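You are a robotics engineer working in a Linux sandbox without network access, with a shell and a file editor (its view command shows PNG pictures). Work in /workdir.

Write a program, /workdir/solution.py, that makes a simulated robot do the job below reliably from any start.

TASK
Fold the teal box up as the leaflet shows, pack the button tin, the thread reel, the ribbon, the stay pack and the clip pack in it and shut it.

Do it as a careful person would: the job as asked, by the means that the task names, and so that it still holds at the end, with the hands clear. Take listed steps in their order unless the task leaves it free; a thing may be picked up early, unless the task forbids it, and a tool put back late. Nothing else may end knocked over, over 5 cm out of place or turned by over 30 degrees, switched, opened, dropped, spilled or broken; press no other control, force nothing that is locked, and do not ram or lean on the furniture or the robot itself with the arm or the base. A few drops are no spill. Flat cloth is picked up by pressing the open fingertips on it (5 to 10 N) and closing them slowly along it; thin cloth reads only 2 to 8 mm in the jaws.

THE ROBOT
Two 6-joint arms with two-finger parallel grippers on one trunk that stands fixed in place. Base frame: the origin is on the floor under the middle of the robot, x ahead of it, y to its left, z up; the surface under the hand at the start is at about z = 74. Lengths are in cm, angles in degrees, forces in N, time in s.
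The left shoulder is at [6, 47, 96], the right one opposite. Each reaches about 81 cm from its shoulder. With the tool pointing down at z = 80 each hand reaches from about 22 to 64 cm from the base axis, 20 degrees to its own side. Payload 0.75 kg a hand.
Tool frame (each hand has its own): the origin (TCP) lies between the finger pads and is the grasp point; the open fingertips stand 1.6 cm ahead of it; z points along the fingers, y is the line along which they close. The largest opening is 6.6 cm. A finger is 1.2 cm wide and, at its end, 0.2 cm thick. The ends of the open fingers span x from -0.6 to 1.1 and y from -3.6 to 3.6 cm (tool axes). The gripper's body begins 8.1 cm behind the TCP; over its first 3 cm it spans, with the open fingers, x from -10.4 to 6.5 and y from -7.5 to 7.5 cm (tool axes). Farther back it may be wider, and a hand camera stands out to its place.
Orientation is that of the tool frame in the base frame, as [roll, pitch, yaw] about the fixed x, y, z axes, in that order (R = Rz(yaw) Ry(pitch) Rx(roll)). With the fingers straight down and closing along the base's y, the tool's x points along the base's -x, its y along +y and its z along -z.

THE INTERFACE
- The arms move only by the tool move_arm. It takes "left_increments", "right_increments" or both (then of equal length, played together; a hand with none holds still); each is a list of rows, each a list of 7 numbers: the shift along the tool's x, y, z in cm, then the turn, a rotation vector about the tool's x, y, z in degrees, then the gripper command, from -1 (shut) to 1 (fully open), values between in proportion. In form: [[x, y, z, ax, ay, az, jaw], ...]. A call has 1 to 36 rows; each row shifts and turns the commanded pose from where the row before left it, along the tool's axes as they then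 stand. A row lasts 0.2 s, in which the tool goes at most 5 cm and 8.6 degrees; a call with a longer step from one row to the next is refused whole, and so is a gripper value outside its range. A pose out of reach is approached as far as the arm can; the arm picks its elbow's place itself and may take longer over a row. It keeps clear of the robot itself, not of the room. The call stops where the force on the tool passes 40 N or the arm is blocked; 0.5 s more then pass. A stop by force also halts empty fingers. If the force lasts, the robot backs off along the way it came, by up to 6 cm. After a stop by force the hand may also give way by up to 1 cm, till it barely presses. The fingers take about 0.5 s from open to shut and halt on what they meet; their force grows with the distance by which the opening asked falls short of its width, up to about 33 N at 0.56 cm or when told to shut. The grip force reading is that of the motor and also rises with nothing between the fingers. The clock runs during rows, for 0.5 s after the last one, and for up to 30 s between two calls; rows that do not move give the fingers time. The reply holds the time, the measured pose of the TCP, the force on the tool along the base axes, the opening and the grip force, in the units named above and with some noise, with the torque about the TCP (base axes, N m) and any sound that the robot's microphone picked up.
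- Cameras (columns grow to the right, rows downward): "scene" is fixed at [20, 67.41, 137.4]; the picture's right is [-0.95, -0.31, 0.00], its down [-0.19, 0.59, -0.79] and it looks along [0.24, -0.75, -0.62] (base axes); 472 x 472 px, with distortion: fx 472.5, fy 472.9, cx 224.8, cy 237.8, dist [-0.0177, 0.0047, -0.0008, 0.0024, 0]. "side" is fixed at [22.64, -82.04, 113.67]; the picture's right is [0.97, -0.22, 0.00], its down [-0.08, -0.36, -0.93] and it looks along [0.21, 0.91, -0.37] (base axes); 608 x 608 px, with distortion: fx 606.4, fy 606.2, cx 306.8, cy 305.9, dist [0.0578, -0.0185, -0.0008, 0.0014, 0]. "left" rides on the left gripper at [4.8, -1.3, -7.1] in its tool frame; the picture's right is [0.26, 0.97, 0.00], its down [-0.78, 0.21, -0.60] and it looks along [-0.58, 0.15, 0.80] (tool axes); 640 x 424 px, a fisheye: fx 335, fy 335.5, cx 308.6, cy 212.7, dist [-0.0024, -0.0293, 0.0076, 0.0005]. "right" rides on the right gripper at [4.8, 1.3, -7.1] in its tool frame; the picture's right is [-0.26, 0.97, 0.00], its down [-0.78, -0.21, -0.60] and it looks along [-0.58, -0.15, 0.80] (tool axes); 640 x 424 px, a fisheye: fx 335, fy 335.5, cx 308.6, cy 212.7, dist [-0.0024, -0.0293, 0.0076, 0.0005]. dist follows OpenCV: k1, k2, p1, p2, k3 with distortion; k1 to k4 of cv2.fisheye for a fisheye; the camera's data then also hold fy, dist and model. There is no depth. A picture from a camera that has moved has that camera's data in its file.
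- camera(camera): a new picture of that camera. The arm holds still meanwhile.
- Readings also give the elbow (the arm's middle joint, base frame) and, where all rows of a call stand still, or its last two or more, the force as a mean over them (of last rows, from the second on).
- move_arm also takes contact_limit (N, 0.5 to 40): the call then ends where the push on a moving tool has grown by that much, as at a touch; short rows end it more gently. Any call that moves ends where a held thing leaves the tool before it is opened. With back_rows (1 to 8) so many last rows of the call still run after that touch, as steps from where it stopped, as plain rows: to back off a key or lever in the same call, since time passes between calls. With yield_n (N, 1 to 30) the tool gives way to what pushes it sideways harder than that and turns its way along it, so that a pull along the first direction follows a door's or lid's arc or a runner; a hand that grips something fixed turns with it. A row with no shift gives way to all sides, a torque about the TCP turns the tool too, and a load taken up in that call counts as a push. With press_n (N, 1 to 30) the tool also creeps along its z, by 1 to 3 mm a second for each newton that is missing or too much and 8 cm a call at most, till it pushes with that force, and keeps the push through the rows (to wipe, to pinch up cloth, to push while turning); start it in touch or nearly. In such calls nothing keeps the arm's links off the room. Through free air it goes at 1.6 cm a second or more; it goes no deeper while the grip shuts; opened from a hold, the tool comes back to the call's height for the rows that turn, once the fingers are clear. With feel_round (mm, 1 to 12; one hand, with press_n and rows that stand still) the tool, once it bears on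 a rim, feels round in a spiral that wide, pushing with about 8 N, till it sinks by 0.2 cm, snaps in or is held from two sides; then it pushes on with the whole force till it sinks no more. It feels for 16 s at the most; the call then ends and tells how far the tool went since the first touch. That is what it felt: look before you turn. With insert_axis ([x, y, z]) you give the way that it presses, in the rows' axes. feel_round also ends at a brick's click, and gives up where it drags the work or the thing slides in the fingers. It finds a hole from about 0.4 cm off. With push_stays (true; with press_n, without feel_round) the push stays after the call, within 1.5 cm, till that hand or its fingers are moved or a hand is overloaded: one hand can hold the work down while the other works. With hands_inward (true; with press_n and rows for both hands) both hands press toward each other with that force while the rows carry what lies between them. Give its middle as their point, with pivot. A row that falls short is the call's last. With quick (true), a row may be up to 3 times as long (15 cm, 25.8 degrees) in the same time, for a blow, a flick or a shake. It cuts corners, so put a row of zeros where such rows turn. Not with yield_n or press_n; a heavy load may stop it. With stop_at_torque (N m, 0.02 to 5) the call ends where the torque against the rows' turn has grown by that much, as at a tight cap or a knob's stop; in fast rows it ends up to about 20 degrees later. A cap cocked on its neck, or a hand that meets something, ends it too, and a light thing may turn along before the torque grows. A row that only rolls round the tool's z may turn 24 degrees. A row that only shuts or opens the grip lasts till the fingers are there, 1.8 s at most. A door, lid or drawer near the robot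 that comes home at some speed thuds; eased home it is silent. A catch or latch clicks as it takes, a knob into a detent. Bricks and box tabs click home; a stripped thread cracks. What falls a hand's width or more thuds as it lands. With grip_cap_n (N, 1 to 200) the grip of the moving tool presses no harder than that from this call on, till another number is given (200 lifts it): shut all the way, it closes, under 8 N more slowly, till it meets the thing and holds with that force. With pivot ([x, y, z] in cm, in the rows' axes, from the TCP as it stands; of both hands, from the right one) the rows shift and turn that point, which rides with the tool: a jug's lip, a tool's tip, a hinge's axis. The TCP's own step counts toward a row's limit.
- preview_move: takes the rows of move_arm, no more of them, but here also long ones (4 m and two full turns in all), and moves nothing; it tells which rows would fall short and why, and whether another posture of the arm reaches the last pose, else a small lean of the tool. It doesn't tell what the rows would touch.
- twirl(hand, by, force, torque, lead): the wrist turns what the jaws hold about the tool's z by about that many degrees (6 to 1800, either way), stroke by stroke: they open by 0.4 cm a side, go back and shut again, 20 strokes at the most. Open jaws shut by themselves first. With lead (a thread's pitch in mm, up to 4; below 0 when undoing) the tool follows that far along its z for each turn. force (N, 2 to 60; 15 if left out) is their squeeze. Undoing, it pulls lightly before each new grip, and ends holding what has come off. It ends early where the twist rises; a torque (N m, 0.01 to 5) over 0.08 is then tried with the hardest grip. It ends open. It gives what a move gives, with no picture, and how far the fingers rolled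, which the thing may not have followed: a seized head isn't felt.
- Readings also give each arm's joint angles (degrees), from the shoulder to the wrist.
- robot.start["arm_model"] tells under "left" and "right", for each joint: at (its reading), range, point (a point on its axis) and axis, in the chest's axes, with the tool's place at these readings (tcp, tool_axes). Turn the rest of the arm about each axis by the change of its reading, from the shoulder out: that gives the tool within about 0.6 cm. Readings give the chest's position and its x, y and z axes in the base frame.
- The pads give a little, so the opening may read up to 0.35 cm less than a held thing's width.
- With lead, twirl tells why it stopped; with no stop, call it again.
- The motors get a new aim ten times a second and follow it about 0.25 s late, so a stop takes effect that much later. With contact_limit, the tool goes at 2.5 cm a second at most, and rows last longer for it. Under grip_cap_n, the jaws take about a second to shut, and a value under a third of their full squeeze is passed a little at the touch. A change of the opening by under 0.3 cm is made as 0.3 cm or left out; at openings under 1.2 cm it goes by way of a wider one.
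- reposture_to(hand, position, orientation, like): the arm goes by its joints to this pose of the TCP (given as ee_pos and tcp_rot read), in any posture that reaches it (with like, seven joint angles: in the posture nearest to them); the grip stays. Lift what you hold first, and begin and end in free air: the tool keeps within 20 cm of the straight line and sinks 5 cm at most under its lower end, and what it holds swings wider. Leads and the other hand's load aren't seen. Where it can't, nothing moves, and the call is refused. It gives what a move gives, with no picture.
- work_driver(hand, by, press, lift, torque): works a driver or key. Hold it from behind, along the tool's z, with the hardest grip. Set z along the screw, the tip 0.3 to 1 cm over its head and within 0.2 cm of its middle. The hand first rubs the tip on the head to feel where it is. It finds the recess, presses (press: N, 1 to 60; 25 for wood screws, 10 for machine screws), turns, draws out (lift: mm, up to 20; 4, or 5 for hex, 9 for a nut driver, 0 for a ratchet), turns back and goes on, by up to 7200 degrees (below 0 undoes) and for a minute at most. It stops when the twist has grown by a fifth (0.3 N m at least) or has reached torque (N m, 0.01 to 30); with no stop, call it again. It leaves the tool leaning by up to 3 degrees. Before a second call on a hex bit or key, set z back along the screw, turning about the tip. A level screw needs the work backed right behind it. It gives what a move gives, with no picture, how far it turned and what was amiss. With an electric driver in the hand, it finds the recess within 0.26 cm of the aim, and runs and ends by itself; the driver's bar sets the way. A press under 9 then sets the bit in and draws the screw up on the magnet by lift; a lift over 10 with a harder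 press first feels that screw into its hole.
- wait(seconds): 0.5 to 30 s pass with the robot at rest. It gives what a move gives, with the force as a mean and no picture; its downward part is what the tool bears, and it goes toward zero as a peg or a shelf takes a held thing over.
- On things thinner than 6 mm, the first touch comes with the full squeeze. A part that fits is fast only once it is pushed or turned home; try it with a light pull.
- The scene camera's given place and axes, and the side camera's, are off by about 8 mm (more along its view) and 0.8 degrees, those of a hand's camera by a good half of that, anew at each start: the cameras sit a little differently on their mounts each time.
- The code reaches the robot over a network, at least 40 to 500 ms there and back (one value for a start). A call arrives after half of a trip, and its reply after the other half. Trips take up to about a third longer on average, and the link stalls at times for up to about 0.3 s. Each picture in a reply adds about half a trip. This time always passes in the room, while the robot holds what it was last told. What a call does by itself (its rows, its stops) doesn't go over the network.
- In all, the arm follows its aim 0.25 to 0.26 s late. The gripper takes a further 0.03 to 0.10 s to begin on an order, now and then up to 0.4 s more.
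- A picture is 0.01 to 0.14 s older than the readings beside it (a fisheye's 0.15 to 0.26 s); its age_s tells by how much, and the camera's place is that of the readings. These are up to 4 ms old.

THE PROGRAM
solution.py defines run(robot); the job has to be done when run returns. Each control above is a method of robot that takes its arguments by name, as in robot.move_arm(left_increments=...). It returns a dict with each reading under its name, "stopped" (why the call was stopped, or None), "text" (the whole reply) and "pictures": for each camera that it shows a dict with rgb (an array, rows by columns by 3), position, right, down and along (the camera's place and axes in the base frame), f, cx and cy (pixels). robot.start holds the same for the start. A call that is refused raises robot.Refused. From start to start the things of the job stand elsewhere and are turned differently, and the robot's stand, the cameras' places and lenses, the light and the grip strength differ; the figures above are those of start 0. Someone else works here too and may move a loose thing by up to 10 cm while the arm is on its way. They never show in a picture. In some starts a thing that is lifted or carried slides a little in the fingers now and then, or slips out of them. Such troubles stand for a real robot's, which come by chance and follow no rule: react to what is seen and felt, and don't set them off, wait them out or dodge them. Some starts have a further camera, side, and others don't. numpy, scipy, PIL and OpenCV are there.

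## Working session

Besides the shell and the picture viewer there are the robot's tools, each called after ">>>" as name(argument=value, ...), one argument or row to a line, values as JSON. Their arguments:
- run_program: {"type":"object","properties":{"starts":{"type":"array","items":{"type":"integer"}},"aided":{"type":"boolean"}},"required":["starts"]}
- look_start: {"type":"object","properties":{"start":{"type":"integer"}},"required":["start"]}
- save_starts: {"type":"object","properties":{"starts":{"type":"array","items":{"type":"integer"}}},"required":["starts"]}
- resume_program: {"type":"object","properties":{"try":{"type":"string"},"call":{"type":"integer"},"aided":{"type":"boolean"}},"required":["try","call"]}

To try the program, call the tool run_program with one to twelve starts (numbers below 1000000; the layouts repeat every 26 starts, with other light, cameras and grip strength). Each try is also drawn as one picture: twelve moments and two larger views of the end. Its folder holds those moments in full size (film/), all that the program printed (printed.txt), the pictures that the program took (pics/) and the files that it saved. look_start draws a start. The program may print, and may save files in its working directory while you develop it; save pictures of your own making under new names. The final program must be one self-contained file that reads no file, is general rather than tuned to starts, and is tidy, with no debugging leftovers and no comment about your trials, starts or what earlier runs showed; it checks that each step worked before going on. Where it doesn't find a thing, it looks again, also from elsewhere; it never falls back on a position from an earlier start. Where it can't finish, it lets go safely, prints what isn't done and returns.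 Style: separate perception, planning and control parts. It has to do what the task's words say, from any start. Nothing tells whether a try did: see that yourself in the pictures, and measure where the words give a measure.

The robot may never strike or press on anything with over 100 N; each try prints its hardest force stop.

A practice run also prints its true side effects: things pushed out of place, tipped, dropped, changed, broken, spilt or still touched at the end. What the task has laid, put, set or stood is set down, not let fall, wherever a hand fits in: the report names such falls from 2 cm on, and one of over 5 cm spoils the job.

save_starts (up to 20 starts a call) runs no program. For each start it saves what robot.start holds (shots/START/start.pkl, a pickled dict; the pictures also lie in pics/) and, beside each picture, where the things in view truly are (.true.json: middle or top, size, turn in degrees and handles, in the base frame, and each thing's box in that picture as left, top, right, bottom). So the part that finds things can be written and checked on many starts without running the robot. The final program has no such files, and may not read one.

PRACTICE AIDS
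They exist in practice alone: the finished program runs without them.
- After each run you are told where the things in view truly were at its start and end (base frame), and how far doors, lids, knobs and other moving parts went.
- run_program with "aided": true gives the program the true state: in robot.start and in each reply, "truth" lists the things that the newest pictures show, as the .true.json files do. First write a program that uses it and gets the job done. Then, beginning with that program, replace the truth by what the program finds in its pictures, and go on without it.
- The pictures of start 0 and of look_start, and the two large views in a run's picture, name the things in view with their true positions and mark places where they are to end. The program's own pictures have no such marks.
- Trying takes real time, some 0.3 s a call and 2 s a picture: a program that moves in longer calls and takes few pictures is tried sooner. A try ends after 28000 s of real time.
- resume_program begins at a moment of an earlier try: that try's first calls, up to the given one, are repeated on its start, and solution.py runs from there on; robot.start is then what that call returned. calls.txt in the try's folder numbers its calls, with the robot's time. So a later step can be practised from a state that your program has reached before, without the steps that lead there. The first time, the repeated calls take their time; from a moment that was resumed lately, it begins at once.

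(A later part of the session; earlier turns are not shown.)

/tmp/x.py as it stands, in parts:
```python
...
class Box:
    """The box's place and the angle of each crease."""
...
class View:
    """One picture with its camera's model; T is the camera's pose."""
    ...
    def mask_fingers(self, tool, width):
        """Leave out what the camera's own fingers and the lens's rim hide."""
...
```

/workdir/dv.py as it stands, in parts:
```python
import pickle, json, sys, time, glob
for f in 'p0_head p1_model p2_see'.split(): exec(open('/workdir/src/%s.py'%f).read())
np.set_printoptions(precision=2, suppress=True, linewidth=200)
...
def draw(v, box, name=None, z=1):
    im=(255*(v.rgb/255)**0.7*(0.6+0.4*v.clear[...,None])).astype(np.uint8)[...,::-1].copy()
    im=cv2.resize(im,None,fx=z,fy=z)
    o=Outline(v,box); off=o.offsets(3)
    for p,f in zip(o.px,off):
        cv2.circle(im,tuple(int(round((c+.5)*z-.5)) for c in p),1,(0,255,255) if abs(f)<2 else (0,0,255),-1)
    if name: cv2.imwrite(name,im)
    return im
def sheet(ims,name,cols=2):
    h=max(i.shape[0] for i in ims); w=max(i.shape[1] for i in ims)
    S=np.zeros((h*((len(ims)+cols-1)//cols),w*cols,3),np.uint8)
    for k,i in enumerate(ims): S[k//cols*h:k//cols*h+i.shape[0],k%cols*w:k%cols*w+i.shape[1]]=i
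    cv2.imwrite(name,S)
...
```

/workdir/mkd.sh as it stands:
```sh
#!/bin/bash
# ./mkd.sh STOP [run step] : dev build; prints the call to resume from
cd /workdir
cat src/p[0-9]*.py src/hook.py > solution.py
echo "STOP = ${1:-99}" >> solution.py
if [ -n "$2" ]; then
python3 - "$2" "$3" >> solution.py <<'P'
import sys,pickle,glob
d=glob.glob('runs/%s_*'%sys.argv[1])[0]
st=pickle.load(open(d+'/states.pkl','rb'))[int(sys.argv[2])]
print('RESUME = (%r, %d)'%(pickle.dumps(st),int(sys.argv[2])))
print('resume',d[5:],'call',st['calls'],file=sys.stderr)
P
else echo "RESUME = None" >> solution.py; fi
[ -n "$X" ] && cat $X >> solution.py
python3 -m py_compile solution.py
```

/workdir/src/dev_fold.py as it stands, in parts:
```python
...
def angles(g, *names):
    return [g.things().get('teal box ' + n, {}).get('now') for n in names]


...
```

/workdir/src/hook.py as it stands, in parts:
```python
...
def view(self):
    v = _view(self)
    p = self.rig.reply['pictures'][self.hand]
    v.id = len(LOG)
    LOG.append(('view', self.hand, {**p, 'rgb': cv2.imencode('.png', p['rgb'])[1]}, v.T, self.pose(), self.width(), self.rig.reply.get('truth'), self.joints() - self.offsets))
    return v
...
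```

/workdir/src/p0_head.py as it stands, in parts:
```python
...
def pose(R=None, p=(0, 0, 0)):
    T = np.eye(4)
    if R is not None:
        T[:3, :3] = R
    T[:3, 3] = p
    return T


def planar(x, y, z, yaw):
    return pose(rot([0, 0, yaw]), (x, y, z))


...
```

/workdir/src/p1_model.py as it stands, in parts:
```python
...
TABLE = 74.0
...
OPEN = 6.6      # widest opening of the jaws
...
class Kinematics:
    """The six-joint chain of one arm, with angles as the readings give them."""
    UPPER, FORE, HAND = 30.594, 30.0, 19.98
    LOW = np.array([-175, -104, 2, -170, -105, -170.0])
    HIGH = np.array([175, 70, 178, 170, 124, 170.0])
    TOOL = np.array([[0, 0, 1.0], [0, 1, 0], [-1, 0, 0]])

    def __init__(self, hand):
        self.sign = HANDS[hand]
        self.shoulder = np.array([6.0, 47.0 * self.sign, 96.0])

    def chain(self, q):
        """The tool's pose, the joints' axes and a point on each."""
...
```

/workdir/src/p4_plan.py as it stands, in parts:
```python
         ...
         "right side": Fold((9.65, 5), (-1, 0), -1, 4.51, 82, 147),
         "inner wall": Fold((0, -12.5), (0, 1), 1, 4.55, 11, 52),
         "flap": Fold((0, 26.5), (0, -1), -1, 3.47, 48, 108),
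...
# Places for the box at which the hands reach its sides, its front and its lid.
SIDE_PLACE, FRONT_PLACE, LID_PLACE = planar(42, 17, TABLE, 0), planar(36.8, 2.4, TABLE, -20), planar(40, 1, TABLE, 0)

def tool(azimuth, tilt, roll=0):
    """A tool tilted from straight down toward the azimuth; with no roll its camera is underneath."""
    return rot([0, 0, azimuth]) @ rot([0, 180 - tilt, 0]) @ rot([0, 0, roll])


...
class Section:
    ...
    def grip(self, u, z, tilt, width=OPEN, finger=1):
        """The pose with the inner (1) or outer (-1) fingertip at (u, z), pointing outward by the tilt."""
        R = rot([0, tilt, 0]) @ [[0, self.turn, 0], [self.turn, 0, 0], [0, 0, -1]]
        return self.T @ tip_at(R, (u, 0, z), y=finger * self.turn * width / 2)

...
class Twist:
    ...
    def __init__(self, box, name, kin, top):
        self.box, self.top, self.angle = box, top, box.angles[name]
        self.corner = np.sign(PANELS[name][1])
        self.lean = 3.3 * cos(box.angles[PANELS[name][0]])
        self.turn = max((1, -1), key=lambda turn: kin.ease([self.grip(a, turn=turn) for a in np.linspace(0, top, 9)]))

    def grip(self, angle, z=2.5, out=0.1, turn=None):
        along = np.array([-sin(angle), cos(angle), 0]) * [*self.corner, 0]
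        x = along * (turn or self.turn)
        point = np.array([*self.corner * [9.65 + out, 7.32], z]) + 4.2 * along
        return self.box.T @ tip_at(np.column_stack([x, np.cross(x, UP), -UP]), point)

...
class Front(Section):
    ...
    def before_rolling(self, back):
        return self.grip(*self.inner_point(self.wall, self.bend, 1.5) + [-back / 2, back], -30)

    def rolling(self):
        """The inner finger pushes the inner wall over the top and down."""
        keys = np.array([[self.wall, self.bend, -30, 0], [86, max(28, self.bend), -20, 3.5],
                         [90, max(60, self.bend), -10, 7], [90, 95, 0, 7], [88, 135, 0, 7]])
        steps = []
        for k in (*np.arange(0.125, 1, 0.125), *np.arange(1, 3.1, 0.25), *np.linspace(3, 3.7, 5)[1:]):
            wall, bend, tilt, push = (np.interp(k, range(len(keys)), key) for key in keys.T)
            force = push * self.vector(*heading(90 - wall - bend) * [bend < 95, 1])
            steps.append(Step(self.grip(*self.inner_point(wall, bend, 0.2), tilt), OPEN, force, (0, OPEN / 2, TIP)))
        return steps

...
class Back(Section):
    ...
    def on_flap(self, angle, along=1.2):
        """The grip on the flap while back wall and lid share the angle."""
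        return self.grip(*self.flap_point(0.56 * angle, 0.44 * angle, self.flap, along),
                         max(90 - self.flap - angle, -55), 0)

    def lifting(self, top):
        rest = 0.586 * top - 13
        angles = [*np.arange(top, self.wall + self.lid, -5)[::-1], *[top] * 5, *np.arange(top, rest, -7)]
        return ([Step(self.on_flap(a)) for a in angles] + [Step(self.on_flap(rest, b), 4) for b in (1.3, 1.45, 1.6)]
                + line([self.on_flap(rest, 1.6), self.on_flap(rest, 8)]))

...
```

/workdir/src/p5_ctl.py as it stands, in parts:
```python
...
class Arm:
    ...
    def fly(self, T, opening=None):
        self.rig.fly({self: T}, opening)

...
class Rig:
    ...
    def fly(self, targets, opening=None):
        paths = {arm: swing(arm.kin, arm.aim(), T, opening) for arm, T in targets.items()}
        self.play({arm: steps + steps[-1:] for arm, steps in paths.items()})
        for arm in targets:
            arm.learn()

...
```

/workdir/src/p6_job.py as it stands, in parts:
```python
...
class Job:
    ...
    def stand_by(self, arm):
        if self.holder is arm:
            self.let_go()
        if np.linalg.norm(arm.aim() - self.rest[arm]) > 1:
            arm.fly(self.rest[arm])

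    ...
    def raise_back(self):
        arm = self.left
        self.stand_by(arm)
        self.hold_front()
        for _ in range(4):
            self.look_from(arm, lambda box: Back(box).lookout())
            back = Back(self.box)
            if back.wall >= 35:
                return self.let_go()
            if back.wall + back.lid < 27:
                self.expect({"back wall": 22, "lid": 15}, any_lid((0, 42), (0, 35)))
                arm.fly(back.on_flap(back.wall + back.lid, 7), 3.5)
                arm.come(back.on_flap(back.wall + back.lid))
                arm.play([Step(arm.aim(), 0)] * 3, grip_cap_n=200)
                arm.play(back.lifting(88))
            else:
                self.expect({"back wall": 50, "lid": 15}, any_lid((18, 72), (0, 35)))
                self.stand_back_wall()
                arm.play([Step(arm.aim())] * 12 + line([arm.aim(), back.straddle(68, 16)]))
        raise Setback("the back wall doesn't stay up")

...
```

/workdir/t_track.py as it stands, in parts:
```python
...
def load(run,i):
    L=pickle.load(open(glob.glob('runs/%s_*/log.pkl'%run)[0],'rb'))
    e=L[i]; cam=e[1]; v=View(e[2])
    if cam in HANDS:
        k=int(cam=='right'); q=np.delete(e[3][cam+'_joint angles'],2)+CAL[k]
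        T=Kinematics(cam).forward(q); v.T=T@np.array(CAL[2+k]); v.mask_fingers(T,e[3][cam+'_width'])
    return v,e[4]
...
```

```bash
cd /workdir; python3 - <<'E'
import re
def sub(f,a,b,n=1):
    s=open(f).read(); assert a in s,(f,a); open(f,'w').write(s.replace(a,b) if n==0 else s.replace(a,b,n))
p='src/p4_plan.py'
sub(p,'''        self.box, self.top, self.angle = box, top, box.angles[name]
''','''        self.box, self.angle = box, box.angles[name]
''')
sub(p,'''        self.turn = max((1, -1), key=lambda turn: kin.ease([self.grip(a, turn=turn) for a in np.linspace(0, top, 9)]))
''','''
        def merit(option):
            ease = kin.ease([self.grip(angle, turn=option[1]) for angle in np.linspace(0, option[0], 7)])
            return option[0] + 5 * min(ease, 0) + 0.01 * ease

        self.top, self.turn = max(((t, turn) for t in range(top - 15, top + 1, 3) for turn in (1, -1)), key=merit)
''')
sub(p,'planar(40, 1, TABLE, 0)','planar(39.5, 2.5, TABLE, 0)')
sub(p,'- angle, -55), 0)','- angle, -30), 0)')
sub(p,'4.55, 11, 52)','4.55, 10, 48)')
sub(p,', -40,',', -34,',0)
sub(p,'back], -30)','back], -25)')
sub(p,'self.bend, -30, 0], [86, max(28, self.bend), -20','self.bend, -25, 0], [86, max(28, self.bend), -18')
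sub('src/p6_job.py','back.lifting(88)','back.lifting(82)')
sub('src/p1_model.py','[-175, -104, 2, -170, -105, -170.0]','[-175, -104, 2, -171, -105, -171.0]')
sub('src/p1_model.py','[175, 70, 178, 170, 124, 170.0]','[175, 70, 178, 171, 124, 171.0]')
E
cat > sub.py <<'E'
def sub(f,a,b,n=1):
    f={'see':'p2_see','items':'p3_items','plan':'p4_plan','ctl':'p5_ctl','job':'p6_job','model':'p1_model','head':'p0_head'}.get(f,f); f='/workdir/src/%s.py'%f
    s=open(f).read(); assert a in s,(f,a); assert n==0 or s.count(a)==1,('many',a); open(f,'w').write(s.replace(a,b))
def between(f,a,b,new):
    f={'see':'p2_see','items':'p3_items','plan':'p4_plan','ctl':'p5_ctl','job':'p6_job','model':'p1_model','head':'p0_head'}.get(f,f); f='/workdir/src/%s.py'%f
    s=open(f).read(); i=s.index(a); j=s.index(b,i) if b else len(s); open(f,'w').write(s[:i]+new+s[j:])
E
cat > exp/x_board.py <<'E'
def EXTRA(job):
    job.stand_by(job.left)
    for az, tilt, roll, p in ((20, 5, 0, (38, -32, 92)), (60, 20, 0, (42, -42, 88)), (0, 25, 0, (36, -28, 86))):
        job.right.fly(pose(tool(az, tilt, roll), p), OPEN)
        job.right.view()
E
X=exp/x_board.py ./mkd.sh 3; sed -i 's/lifting(88)/lifting(82)/' t_plan.py; python3 t_plan.py | grep -E "^(raise|roll|lift|left front|inner)"
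```

```text
inner wall 0           n31 ease 8 span 57.2 step 0.34 q4 43..107 q3 -7..1 q5 73..78
left front ear         n52 ease 7 span 53.4 step 0.88 q4 51..64 q3 -0..0 q5 -164..-3
raise                  n42 ease -5 span 41.9 step 0.27 q4 12..19 q3 31..108 q5 -38..45
roll                   n59 ease 3 span 54.4 step 0.71 q4 16..73 q3 -2..36 q5 35..78
lift                   n38 ease 15 span 57.1 step 0.82 q4 38..109 q3 -19..58 q5 -40..50
```

>>> run_program(
  starts=[0,7,22],
  aided=true,
)

```text
start 0: the program ran to its end; ended at 72 s after 53 calls; force stops 0; side effects: none; picture: runs/058_start0/film.png
truly, at the start (base frame, cm): teal box middle [41.4, 3.2, 74.1], turned 11.0 degrees; button tin middle [41.2, -25.0, 75.9], turned -100.0 degrees; teal box inside top [41.4, 3.4, 74.3], turned 11.0 degrees; thread reel middle [39.7, -33.4, 76.3], turned -100.0 degrees; ribbon middle [49.6, -26.4, 75.7], turned -100.0 degrees; stay pack middle [48.4, -34.7, 75.8], turned -10.0 degrees; clip pack middle [57.6, -30.0, 75.9], turned -100.0 degrees; teal box left side middle [29.7, 0.9, 74.1], turned to 0.0 degrees (shut 90.0, open 0.0); teal box left front ear middle [31.7, -9.1, 74.1], turned to -0.0 degrees (shut 90.0, open 0.0); teal box left back ear middle [27.8, 10.6, 74.1], turned to 0.0 degrees (shut 90.0, open 0.0); teal box front wall middle [43.3, -6.5, 74.1], turned to -0.0 degrees (shut 90.0, open 0.0); teal box wall top middle [43.8, -9.0, 74.1], turned to -0.0 degrees (shut 90.0, open 0.0); teal box back wall middle [39.4, 13.0, 74.1], turned to -0.0 degrees (shut 90.0, open 0.0); teal box inner wall middle [44.3, -11.5, 74.1], turned to 0.0 degrees (shut 90.0, open 0.0); teal box left lid wing middle [26.8, 20.3, 74.1],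 turned to 0.0 degrees (shut 90.0, open 0.0); trim board middle [48.9, -30.5, 74.4], turned -100.0 degrees
truly, at the end (base frame, cm): teal box middle [41.4, 3.2, 74.1], turned 11.0 degrees; button tin middle [41.2, -25.0, 75.9], turned -100.0 degrees; teal box inside top [41.4, 3.4, 74.3], turned 11.0 degrees; thread reel middle [39.7, -33.4, 76.3], turned -100.0 degrees; ribbon middle [49.6, -26.4, 75.7], turned -100.0 degrees; stay pack middle [48.4, -34.7, 75.8], turned -10.0 degrees; clip pack middle [57.6, -30.0, 75.9], turned -100.0 degrees; teal box front wall middle [43.3, -6.5, 74.1], turned to -0.0 degrees (shut 90.0, open 0.0); teal box lid middle [37.6, 22.2, 74.1], turned to 0.0 degrees (shut 90.0, open 0.0); teal box wall top middle [43.8, -9.0, 74.1], turned to -0.0 degrees (shut 90.0, open 0.0); teal box inner wall middle [44.3, -11.5, 74.1], turned to 0.0 degrees (shut 90.0, open 0.0); teal box lid flap middle [35.8, 31.0, 74.1], turned to 0.0 degrees (shut 90.0, open 0.0); teal box back wall middle [39.4, 13.0, 74.1], turned to -0.0 degrees (shut 90.0, open 0.0); teal box left lid wing middle [26.8, 20.3, 74.1], turned to 0.0 degrees (shut 90.0, open 0.0); teal box right lid wing middle [48.2, 24.6, 74.1], turned to 0.0 degrees (shut 90.0, open 0.0); teal box left front ear middle [31.7, -9.1, 74.1], turned to -0.0 degrees (shut 90.0, open 0.0)
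truly, parts that move: teal box left side turns from 90 (shut) to 0 (open) degrees: 0 at the start, 0 to 0 on the way, 0 at the end; teal box left front ear turns from 90 (shut) to 0 (open) degrees: -0 at the start, -0 to -0 on the way, -0 at the end; teal box left back ear turns from 90 (shut) to 0 (open) degrees: 0 at the start, 0 to 0 on the way, 0 at the end; teal box front wall turns from 90 (shut) to 0 (open) degrees: -0 at the start, -0 to -0 on the way, -0 at the end; teal box wall top turns from 90 (shut) to 0 (open) degrees: -0 at the start, -0 to -0 on the way, -0 at the end; teal box back wall turns from 90 (shut) to 0 (open) degrees: -0 at the start, -0 to -0 on the way, -0 at the end; teal box inner wall turns from 90 (shut) to 0 (open) degrees: 0 at the start, 0 to 0 on the way, 0 at the end; teal box left lid wing turns from 90 (shut) to 0 (open) degrees: 0 at the start, 0 to 0 on the way, 0 at the end
== 0 find the flat box c0 t0
  cal [41.88  2.92] 11.7 [ 0.63  0.9  -1.35 -3.5   0.47  1.68] [ 0.13  0.31 -0.46 -1.93  0.16 -1.6 ] [226, 204, 149, 294, 233, 178]
== 1 fold up the left side c20 t32
  c23 t34 #33 358/207 @41.8 2.6 12 err 0.39 -0.55 0.6   
  c23 t34 #34 358/207 @41.8 2.6 12 err 0.39 -0.55 0.6   
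Setback: the box doesn't look as expected
  c28 t41 #42 518/231 @41.9 2.8 11 err 0.45 -0.37 0.1   
  c31 t45 #48 373/192 @41.8 2.7 12 err 0.42 -0.49 0.6   
  c31 t45 #49 373/192 @41.8 2.7 12 err 0.42 -0.49 0.6   
Setback: the box doesn't look as expected
  c36 t51 #57 503/246 @41.9 2.9 11 err 0.48 -0.28 -0.1   
  c36 t51 #58 496/251 @41.9 2.9 11 err 0.48 -0.28 -0.2   
  c38 t51 #61 498/250 @41.9 2.9 11 err 0.48 -0.26 -0.2   
  c38 t51 #62 496/251 @41.9 2.9 11 err 0.48 -0.28 -0.2   
Setback: the box doesn't look as expected
  c43 t59 #70 439/306 @41.8 2.9 11 err 0.43 -0.28 -0.4   
  c43 t59 #71 440/304 @41.8 2.9 11 err 0.43 -0.27 -0.4   
  c45 t59 #74 439/306 @41.8 2.9 11 err 0.43 -0.28 -0.4   
  c45 t59 #75 440/306 @41.8 2.9 11 err 0.43 -0.28 -0.4   
Setback: the box doesn't look as expected
  c50 t67 #83 536/215 @41.9 2.9 11 err 0.45 -0.30 0.1   
  c53 t71 #89 371/197 @41.8 2.7 12 err 0.42 -0.48 0.6   
  c53 t71 #90 370/197 @41.8 2.7 12 err 0.42 -0.48 0.6   
Setback: the box doesn't look as expected
Traceback (most recent call last):
  File "solution.py", line 1453, in run
    job.attempt(*steps[i][1:])
    ~~~~~~~~~~~^^^^^^^^^^^^^^^
  File "solution.py", line 1077, in attempt
    raise Unfinished("five attempts came to nothing")
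<run_path>.Unfinished: five attempts came to nothing

real 81 s

start 7: the program ran to its end; ended at 422 s after 219 calls; force stops 0; side effects: none; picture: runs/058_start7/film.png
truly, at the start (base frame, cm): teal box middle [46.4, 4.7, 74.1], turned -15.0 degrees; button tin middle [39.7, -25.8, 75.9], turned -84.0 degrees; teal box inside top [46.4, 4.9, 74.3], turned -15.0 degrees; thread reel middle [40.7, -34.3, 76.3], turned -84.0 degrees; ribbon middle [48.2, -24.9, 75.7], turned -84.0 degrees; stay pack middle [49.3, -33.2, 75.8], turned 6.0 degrees; clip pack middle [56.9, -26.1, 75.9], turned -84.0 degrees; teal box left side middle [34.8, 7.7, 74.1], turned to 0.0 degrees (shut 90.0, open 0.0); teal box left front ear middle [32.2, -2.1, 74.1], turned to -0.0 degrees (shut 90.0, open 0.0); trim board middle [48.7, -29.0, 74.4], turned -84.0 degrees; teal box front wall middle [43.8, -4.9, 74.1], turned to -0.0 degrees (shut 90.0, open 0.0); teal box wall top middle [43.2, -7.4, 74.1], turned to -0.0 degrees (shut 90.0, open 0.0); teal box left back ear middle [37.4, 17.3, 74.1], turned to 0.0 degrees (shut 90.0, open 0.0); teal box inner wall middle [42.5, -9.9, 74.1], turned to 0.0 degrees (shut 90.0, open 0.0); teal box back wall middle [48.9, 14.3, 74.1], turned to -0.0 degrees (shut 90.0, open 0.0); teal box right side middle [57.9, 1.6, 74.1], turned to 0.0 degrees (shut 90.0, open 0.0)
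truly, at the end (base frame, cm): teal box middle [41.1, 16.5, 74.2], turned 1.0 degrees; button tin middle [39.7, -25.8, 75.9], turned -84.0 degrees; teal box inside top [41.1, 16.6, 74.3], turned 1.0 degrees; thread reel middle [40.7, -34.3, 76.3], turned -84.0 degrees; ribbon middle [48.2, -24.9, 75.7], turned -84.0 degrees; stay pack middle [49.3, -33.2, 75.8], turned 6.0 degrees; clip pack middle [56.9, -26.1, 75.9], turned -84.0 degrees; teal box right side middle [51.0, 16.6, 76.4], turned to 83.7 degrees (shut 90.0, open 0.0); teal box right back ear middle [51.0, 26.5, 76.4], turned to -3.5 degrees (shut 90.0, open 0.0); teal box back wall middle [41.0, 26.4, 74.2], turned to -0.0 degrees (shut 90.0, open 0.0); teal box right front ear middle [51.4, 6.5, 76.4], turned to -3.4 degrees (shut 90.0, open 0.0); teal box right lid wing middle [51.7, 36.3, 74.2], turned to 0.0 degrees (shut 90.0, open 0.0); teal box lid middle [40.8, 35.8, 74.1], turned to 0.0 degrees (shut 90.0, open 0.0); teal box front wall middle [41.3, 6.5, 74.1], turned to 0.0 degrees (shut 90.0, open 0.0); teal box left side middle [31.1, 16.3, 76.4], turned to 79.6 degrees (shut 90.0, open 0.0); teal box left back ear middle [30.8, 26.2, 76.3], turned to -3.0 degrees (shut 90.0, open 0.0)
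truly, parts that move: teal box left side turns from 90 (shut) to 0 (open) degrees: 0 at the start, 0 to 139.4 on the way, 79.6 at the end; teal box left front ear turns from 90 (shut) to 0 (open) degrees: -0 at the start, -12.8 to -0 on the way, -3 at the end; teal box front wall turns from 90 (shut) to 0 (open) degrees: -0 at the start, -0 to 0.3 on the way, 0 at the end; teal box wall top turns from 90 (shut) to 0 (open) degrees: -0 at the start, -0 to 0.1 on the way, 0 at the end; teal box left back ear turns from 90 (shut) to 0 (open) degrees: 0 at the start, -12.8 to 0 on the way, -3 at the end; teal box inner wall turns from 90 (shut) to 0 (open) degrees: 0 at the start, 0 to 0 on the way, -0 at the end; teal box back wall turns from 90 (shut) to 0 (open) degrees: -0 at the start, -0 to 0.2 on the way, -0 at the end; teal box right side turns from 90 (shut) to 0 (open) degrees: 0 at the start, 0 to 143.1 on the way, 83.7 at the end
-0.23 0.1   
  c109 t198 #164 146/56 @42.6 16.8 -1 err 0.01 -0.01 0.4   
== 2 fold up the right side c109 t198
  c111 t200 #168 130/4 @42.7 16.9 -1 err 0.13 0.09 -0.0   
  c117 t214 #176 123/4 @42.4 16.9 -1 err 0.18 0.08 0.0 RS0 | RS0
  c123 t228 #184 126/5 @42.0 16.9 -1 err 0.14 0.08 0.2 RS4 | RS5
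  c129 t243 #192 109/5 @40.5 17.1 -0 err 0.19 0.06 -0.2 RS15 | RS15
  c135 t257 #200 111/5 @39.8 17.3 0 err 0.27 0.05 0.4 RS33 | RS32
  c142 t277 #209 104/2 @39.1 17.4 0 err 0.16 0.11 -0.6 RS71 | RS70
Setback: stopped in row 25 (left hand): the held thing left the tool; the commanded pose is now the measured one
  c150 t293 #220 41/357 @38.9 17.1 4 err 4.46 -0.33 3.5 RS104 | RS77
  c150 t293 #221 337/35 @34.4 17.4 1 err 0.04 -0.02 -0.4 RS78 | RS77
  c153 t298 #227 343/93 @34.4 17.7 1 err -0.03 0.31 -0.3   
  c159 t308 #236 339/85 @40.3 17.1 3 err 0.02 0.33 -0.2   
  c162 t314 #241 111/5 @40.5 16.9 3 err 0.19 0.09 -0.5   
Setback: stopped in row 25 (left hand): the held thing left the tool; the commanded pose is now the measured one
  c170 t330 #252 44/382 @40.7 16.6 6 err 4.61 0.04 2.7 RS104 | RS80
  c170 t330 #253 382/59 @36.1 16.6 3 err -0.02 0.00 0.2 RS81 | RS80
  c173 t335 #259 348/84 @36.1 16.9 3 err 0.00 0.33 0.4   
  c179 t345 #268 342/84 @41.4 16.9 1 err 0.10 0.42 -0.1   
  c182 t351 #273 94/0 @41.5 16.7 0 err 0.23 0.22 -0.6   
  c187 t368 #280 58/6 @41.2 16.7 1 err 0.02 0.06 0.8 RS81 | RS83
Setback: stopped in row 27 (left hand): the held thing left the tool; the commanded pose is now the measured one
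  c195 t385 #291 46/396 @41.6 16.6 5 err 4.59 0.01 3.0 RS104 | 
  c195 t385 #292 388/103 @37.1 16.6 2 err 0.06 -0.01 0.1 RS85 | 
  c198 t390 #298 334/98 @37.1 16.9 2 err 0.11 0.34 0.4   
  c204 t399 #307 324/96 @41.2 16.8 1 err 0.12 0.32 0.3   
  c207 t405 #312 42/0 @41.2 16.5 1 err 0.13 0.04 0.1   
  c207 t405 #313 42/0 @41.2 16.5 1 err 0.10 0.03 0.2   
Setback: the box doesn't look as expected
  c213 t412 #322 421/70 @41.1 16.6 1 err -0.03 0.09 0.1   
  c216 t416 #328 339/89 @41.2 16.9 1 err 0.12 0.37 0.4   
  c219 t422 #333 43/0 @41.2 16.5 1 err 0.12 0.03 0.1   
  c219 t422 #334 42/1 @41.2 16.5 1 err 0.09 0.02 0.2   
Setback: the box doesn't look as expected
Traceback (most recent call last):
  File "solution.py", line 1453, in run
    job.attempt(*steps[i][1:])
    ~~~~~~~~~~~^^^^^^^^^^^^^^^
  File "solution.py", line 1077, in attempt
    raise Unfinished("five attempts came to nothing")
<run_path>.Unfinished: five attempts came to nothing

real 495 s

start 22: the program ran to its end; ended at 358 s after 161 calls; force stops 0; side effects: none; picture: runs/058_start22/film.png
truly, at the start (base frame, cm): teal box middle [49.5, 2.2, 74.1], turned -8.0 degrees; button tin middle [39.0, -27.1, 75.9], turned -79.0 degrees; teal box inside top [49.5, 2.4, 74.3], turned -8.0 degrees; thread reel middle [40.7, -35.5, 76.3], turned -79.0 degrees; ribbon middle [47.3, -25.4, 75.7], turned -79.0 degrees; stay pack middle [49.2, -33.6, 75.8], turned 11.0 degrees; clip pack middle [56.1, -25.8, 75.9], turned -79.0 degrees; teal box left side middle [37.7, 3.8, 74.1], turned to 0.0 degrees (shut 90.0, open 0.0); teal box left front ear middle [36.4, -6.3, 74.1], turned to -0.0 degrees (shut 90.0, open 0.0); teal box left back ear middle [39.0, 13.6, 74.1],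 turned to 0.0 degrees (shut 90.0, open 0.0); trim board middle [48.1, -29.5, 74.4], turned -79.0 degrees; teal box front wall middle [48.2, -7.6, 74.1], turned to -0.0 degrees (shut 90.0, open 0.0); teal box wall top middle [47.8, -10.2, 74.1], turned to -0.0 degrees (shut 90.0, open 0.0); teal box inner wall middle [47.5, -12.7, 74.1], turned to 0.0 degrees (shut 90.0, open 0.0); teal box back wall middle [50.8, 12.0, 74.1], turned to -0.0 degrees (shut 90.0, open 0.0); teal box left lid wing middle [41.3, 23.1, 74.1], turned to 0.0 degrees (shut 90.0, open 0.0)
truly, at the end (base frame, cm): teal box middle [41.3, 17.6, 74.2], turned -2.0 degrees; button tin middle [39.0, -27.1, 75.9], turned -79.0 degrees; teal box inside top [41.3, 17.8, 74.3], turned -2.0 degrees; thread reel middle [40.7, -35.5, 76.3], turned -79.0 degrees; ribbon middle [47.3, -25.4, 75.7], turned -79.0 degrees; stay pack middle [49.2, -33.6, 75.8], turned 11.0 degrees; clip pack middle [56.1, -25.8, 75.9], turned -79.0 degrees; trim board middle [48.1, -29.5, 74.4], turned -79.0 degrees; teal box left back ear middle [31.1, 27.7, 76.3], turned to -13.4 degrees (shut 90.0, open 0.0); teal box left lid wing middle [30.9, 37.5, 74.2], turned to 0.0 degrees (shut 90.0, open 0.0); teal box left side middle [31.4, 17.9, 76.4], turned to 84.4 degrees (shut 90.0, open 0.0); teal box back wall middle [41.5, 27.6, 74.2], turned to 0.1 degrees (shut 90.0, open 0.0); teal box lid middle [41.8, 36.9, 74.2], turned to -0.1 degrees (shut 90.0, open 0.0); teal box left front ear middle [30.5, 7.8, 76.3], turned to -13.4 degrees (shut 90.0, open 0.0); teal box lid flap middle [42.1, 45.9, 74.2], turned to 0.0 degrees (shut 90.0, open 0.0); teal box right back ear middle [51.8, 27.2, 76.4], turned to -11.0 degrees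 (shut 90.0, open 0.0)
truly, parts that move: teal box left side turns from 90 (shut) to 0 (open) degrees: 0 at the start, 0 to 146.3 on the way, 84.4 at the end; teal box left front ear turns from 90 (shut) to 0 (open) degrees: -0 at the start, -29.9 to -0 on the way, -13.4 at the end; teal box left back ear turns from 90 (shut) to 0 (open) degrees: 0 at the start, -30.4 to 0.1 on the way, -13.4 at the end; teal box front wall turns from 90 (shut) to 0 (open) degrees: -0 at the start, -0 to 0.3 on the way, 0.2 at the end; teal box wall top turns from 90 (shut) to 0 (open) degrees: -0 at the start, -0 to 0.1 on the way, 0.1 at the end; teal box inner wall turns from 90 (shut) to 0 (open) degrees: 0 at the start, 0 to 0 on the way, -0 at the end; teal box back wall turns from 90 (shut) to 0 (open) degrees: -0 at the start, -0 to 0.2 on the way, 0.1 at the end; teal box left lid wing turns from 90 (shut) to 0 (open) degrees: 0 at the start, 0 to 0 on the way, 0 at the end
== 0 find the flat box c0 t0
  cal [49.51  1.83] -7.7 [-0.66 -0.41  0.11  3.21 -0.42  0.21] [-0.72 -0.63  0.53  1.6   0.35 -0.14] [232, 208, 125, 294, 222, 189]
== 1 fold up the left side c20 t31
  c23 t34 #33 537/57 @49.5 1.9 -8 err -0.01 -0.34 0.1   
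  c29 t48 #42 538/60 @43.5 16.1 -1 err 0.16 -0.25 -0.4   
  c32 t55 #47 176/40 @43.3 16.0 -1 err 0.05 -0.37 -0.4   
  c38 t69 #55 180/32 @43.9 15.9 -2 err 0.12 -0.42 0.5 LS1 | LS0
  c44 t83 #63 183/33 @44.3 15.8 -2 err 0.02 -0.33 0.4 LS13 | LS11
  c50 t98 #71 174/31 @44.7 15.6 -2 err 0.21 -0.45 -0.5 LS28 | LS31
  c56 t113 #79 172/25 @45.0 15.4 -2 err 0.25 -0.47 0.3 LS50 | LS52
  c63 t133 #88 132/28 @45.5 15.2 -2 err 0.30 -0.54 -0.3 LS72 | LS75
Setback: stopped in row 26 (left hand): the held thing left the tool; the commanded pose is now the measured one
  c71 t151 #99 611/89 @48.8 14.8 -2 err -0.03 -0.16 -0.4 LS81 | LS81
  c74 t156 #105 437/72 @49.1 14.7 -2 err 0.28 -0.27 -0.4   
  c80 t168 #114 446/67 @42.8 16.9 -2 err 0.17 -0.33 0.3   
  c83 t174 #119 117/24 @42.9 16.8 -2 err 0.31 -0.44 -0.1   
Setback: stopped in row 25 (left hand): the held thing left the tool; the commanded pose is now the measured one
  c91 t192 #130 507/147 @46.3 16.6 -2 err 0.06 -0.33 0.1 LS84 | LS83
  c94 t197 #136 435/74 @46.5 16.6 -2 err 0.29 -0.28 0.2   
  c100 t208 #145 438/67 @42.5 17.0 -1 err 0.23 -0.34 -0.3   
  c103 t215 #150 149/45 @42.8 16.9 -1 err 0.46 -0.40 0.0   
Setback: stopped in row 25 (left hand): the held thing left the tool; the commanded pose is now the measured one
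  c111 t232 #161 495/152 @45.8 16.5 -2 err 0.06 -0.34 0.1 LS85 | LS85
  c114 t237 #167 439/70 @46.0 16.4 -2 err 0.27 -0.35 0.3   
  c120 t248 #176 442/67 @42.3 17.1 -2 err 0.15 -0.31 0.3   
  c123 t255 #181 146/52 @42.4 17.0 -2 err 0.19 -0.40 0.3   
== 2 fold up the right side c123 t255
  c125 t258 #185 136/7 @42.3 16.7 -2 err 0.11 -0.73 0.4   
  c131 t273 #193 125/4 @42.3 16.7 -2 err 0.18 -0.74 0.3 RS15 | RS13
  c137 t288 #201 116/7 @41.9 16.8 -2 err 0.17 -0.64 -0.6 RS33 | RS32
  c144 t309 #210 113/2 @41.6 16.9 -2 err 0.17 -0.63 0.3 RS74 | RS74
  c149 t327 #217 80/9 @41.1 16.9 -1 err -0.09 -0.70 1.2 RS78 | RS81
  c154 t345 #224 67/10 @42.4 17.0 -2 err 1.07 -0.63 0.1 RS99 | RS86
== end c154 t345
real 423 s
```

```bash
cd /workdir; head -32 runs/058_start7/printed.txt | cut -c1-150; cat >> dv.py <<'E'
def getlog(run): return pickle.load(open(glob.glob('/workdir/runs/%s*/log.pkl'%run)[0],'rb'))
def getview(L,i):
    e=L[i]; p=dict(e[2]); p['rgb']=cv2.imdecode(p['rgb'],1); v=View(p); v.T=e[3]; v.mask_fingers(e[4],e[5]); v.e=e; return v
def gettrack(L,i):
    e=L[i]; return [getview(L,j) for j in e[1]], Box(e[2],e[3]), e[4], e[5], Box(e[6],e[7])
E
cat > show.py <<'E'
#!/usr/bin/env python3
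exec(open('/workdir/dv.py').read())
ims=[];cache={}
for a in sys.argv[1:]:
    run,i=a.split(':'); L=cache.setdefault(run,None) or getlog(run); cache[run]=L
    if L[int(i)][0]=='view':
        ims.append((255*(getview(L,int(i)).rgb/255)**0.7).astype(np.uint8)[...,::-1]); continue
    vs,b0,d,r,b=gettrack(L,int(i)); ims+=[draw(v,b) for v in vs]
sheet(ims,'/workdir/v/t.png',2)
E
chmod +x show.py; ./show.py 058_start0:33 058_start0:42 058_start7:312 058_start22:224
```

```text
== 0 find the flat box c0 t0
  cal [46.45  4.65] -14.5 [-0.55  0.07 -0.15  0.8   0.25 -2.63] [ 0.37 -0.01 -0.12 -0.44 -0.36 -0.34] [234, 211, 129, 264, 257, 248]
== 1 fold up the left side c20 t28
  c23 t31 #33 476/101 @46.4 4.6 -15 err 0.04 -0.10 0.4   
  c29 t44 #42 421/176 @43.0 16.4 -4 err 0.08 0.42 0.1   
  c32 t50 #47 188/36 @43.0 16.0 -4 err 0.11 0.02 -0.2   
  c38 t63 #55 188/34 @43.5 15.8 -4 err 0.10 0.01 -0.1 LS15 | LS15
  c44 t76 #63 176/37 @43.5 15.7 -4 err 0.04 0.01 0.0 LS36 | LS34
  c51 t96 #72 156/82 @44.1 15.4 -4 err 0.03 0.01 0.3 LS80 | LS75
  c51 t96 #73 156/82 @44.1 15.4 -4 err 0.03 0.01 0.2 LS80 | LS75
Setback: the box doesn't look as expected
  c57 t103 #82 602/92 @44.1 15.6 -4 err -0.05 0.16 0.0 LS76 | LS75
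  c60 t107 #88 414/88 @44.1 15.8 -4 err -0.01 0.43 0.2   
  c66 t117 #97 423/81 @42.3 17.1 -2 err -0.00 0.33 0.6   
  c69 t123 #102 109/30 @42.4 16.8 -2 err 0.05 -0.02 0.7   
Setback: stopped in row 26 (left hand): the held thing left the tool; the commanded pose is now the measured one
  c77 t140 #113 560/121 @45.7 16.5 -3 err 0.00 0.18 0.3 LS81 | LS79
  c80 t144 #119 414/89 @45.8 16.7 -2 err 0.08 0.42 0.5   
  c86 t154 #128 420/91 @42.3 17.2 -2 err 0.02 0.38 0.4   
  c89 t160 #133 114/31 @42.4 16.8 -1 err 0.08 -0.00 0.7   
Setback: stopped in row 26 (left hand): the held thing left the tool; the commanded pose is now the measured one
  c97 t178 #144 528/144 @45.6 16.5 -2 err -0.07 0.12 0.1 LS82 | LS81
  c100 t182 #150 418/87 @45.7 16.8 -2 err 0.02 0.38 0.3   
  c106 t191 #159 374/139 @42.5 16.6 -1 err -0.12 -0.23 0.1   
  c109 t198 #164 146/56 @42.6 16.8 -1 err 0.01 -0.01 0.4   
== 2 fold up the right side c109 t198
  c111 t200 #168 130/4 @42.7 16.9 -1 err 0.13 0.09 -0.0   
  c117 t214 #176 123/4 @42.4 16.9 -1 err 0.18 0.08 0.0 RS0 | RS0
  c123 t228 #184 126/5 @42.0 16.9 -1 err 0.14 0.08 0.2 RS4 | RS5
  c129 t243 #192 109/5 @40.5 17.1 -0 err 0.19 0.06 -0.2 RS15 | RS15
  c135 t257 #200 111/5 @39.8 17.3 0 err 0.27 0.05 0.4 RS33 | RS32
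  c142 t277 #209 104/2 @39.1 17.4 0 err 0.16 0.11 -0.6 RS71 | RS70
```

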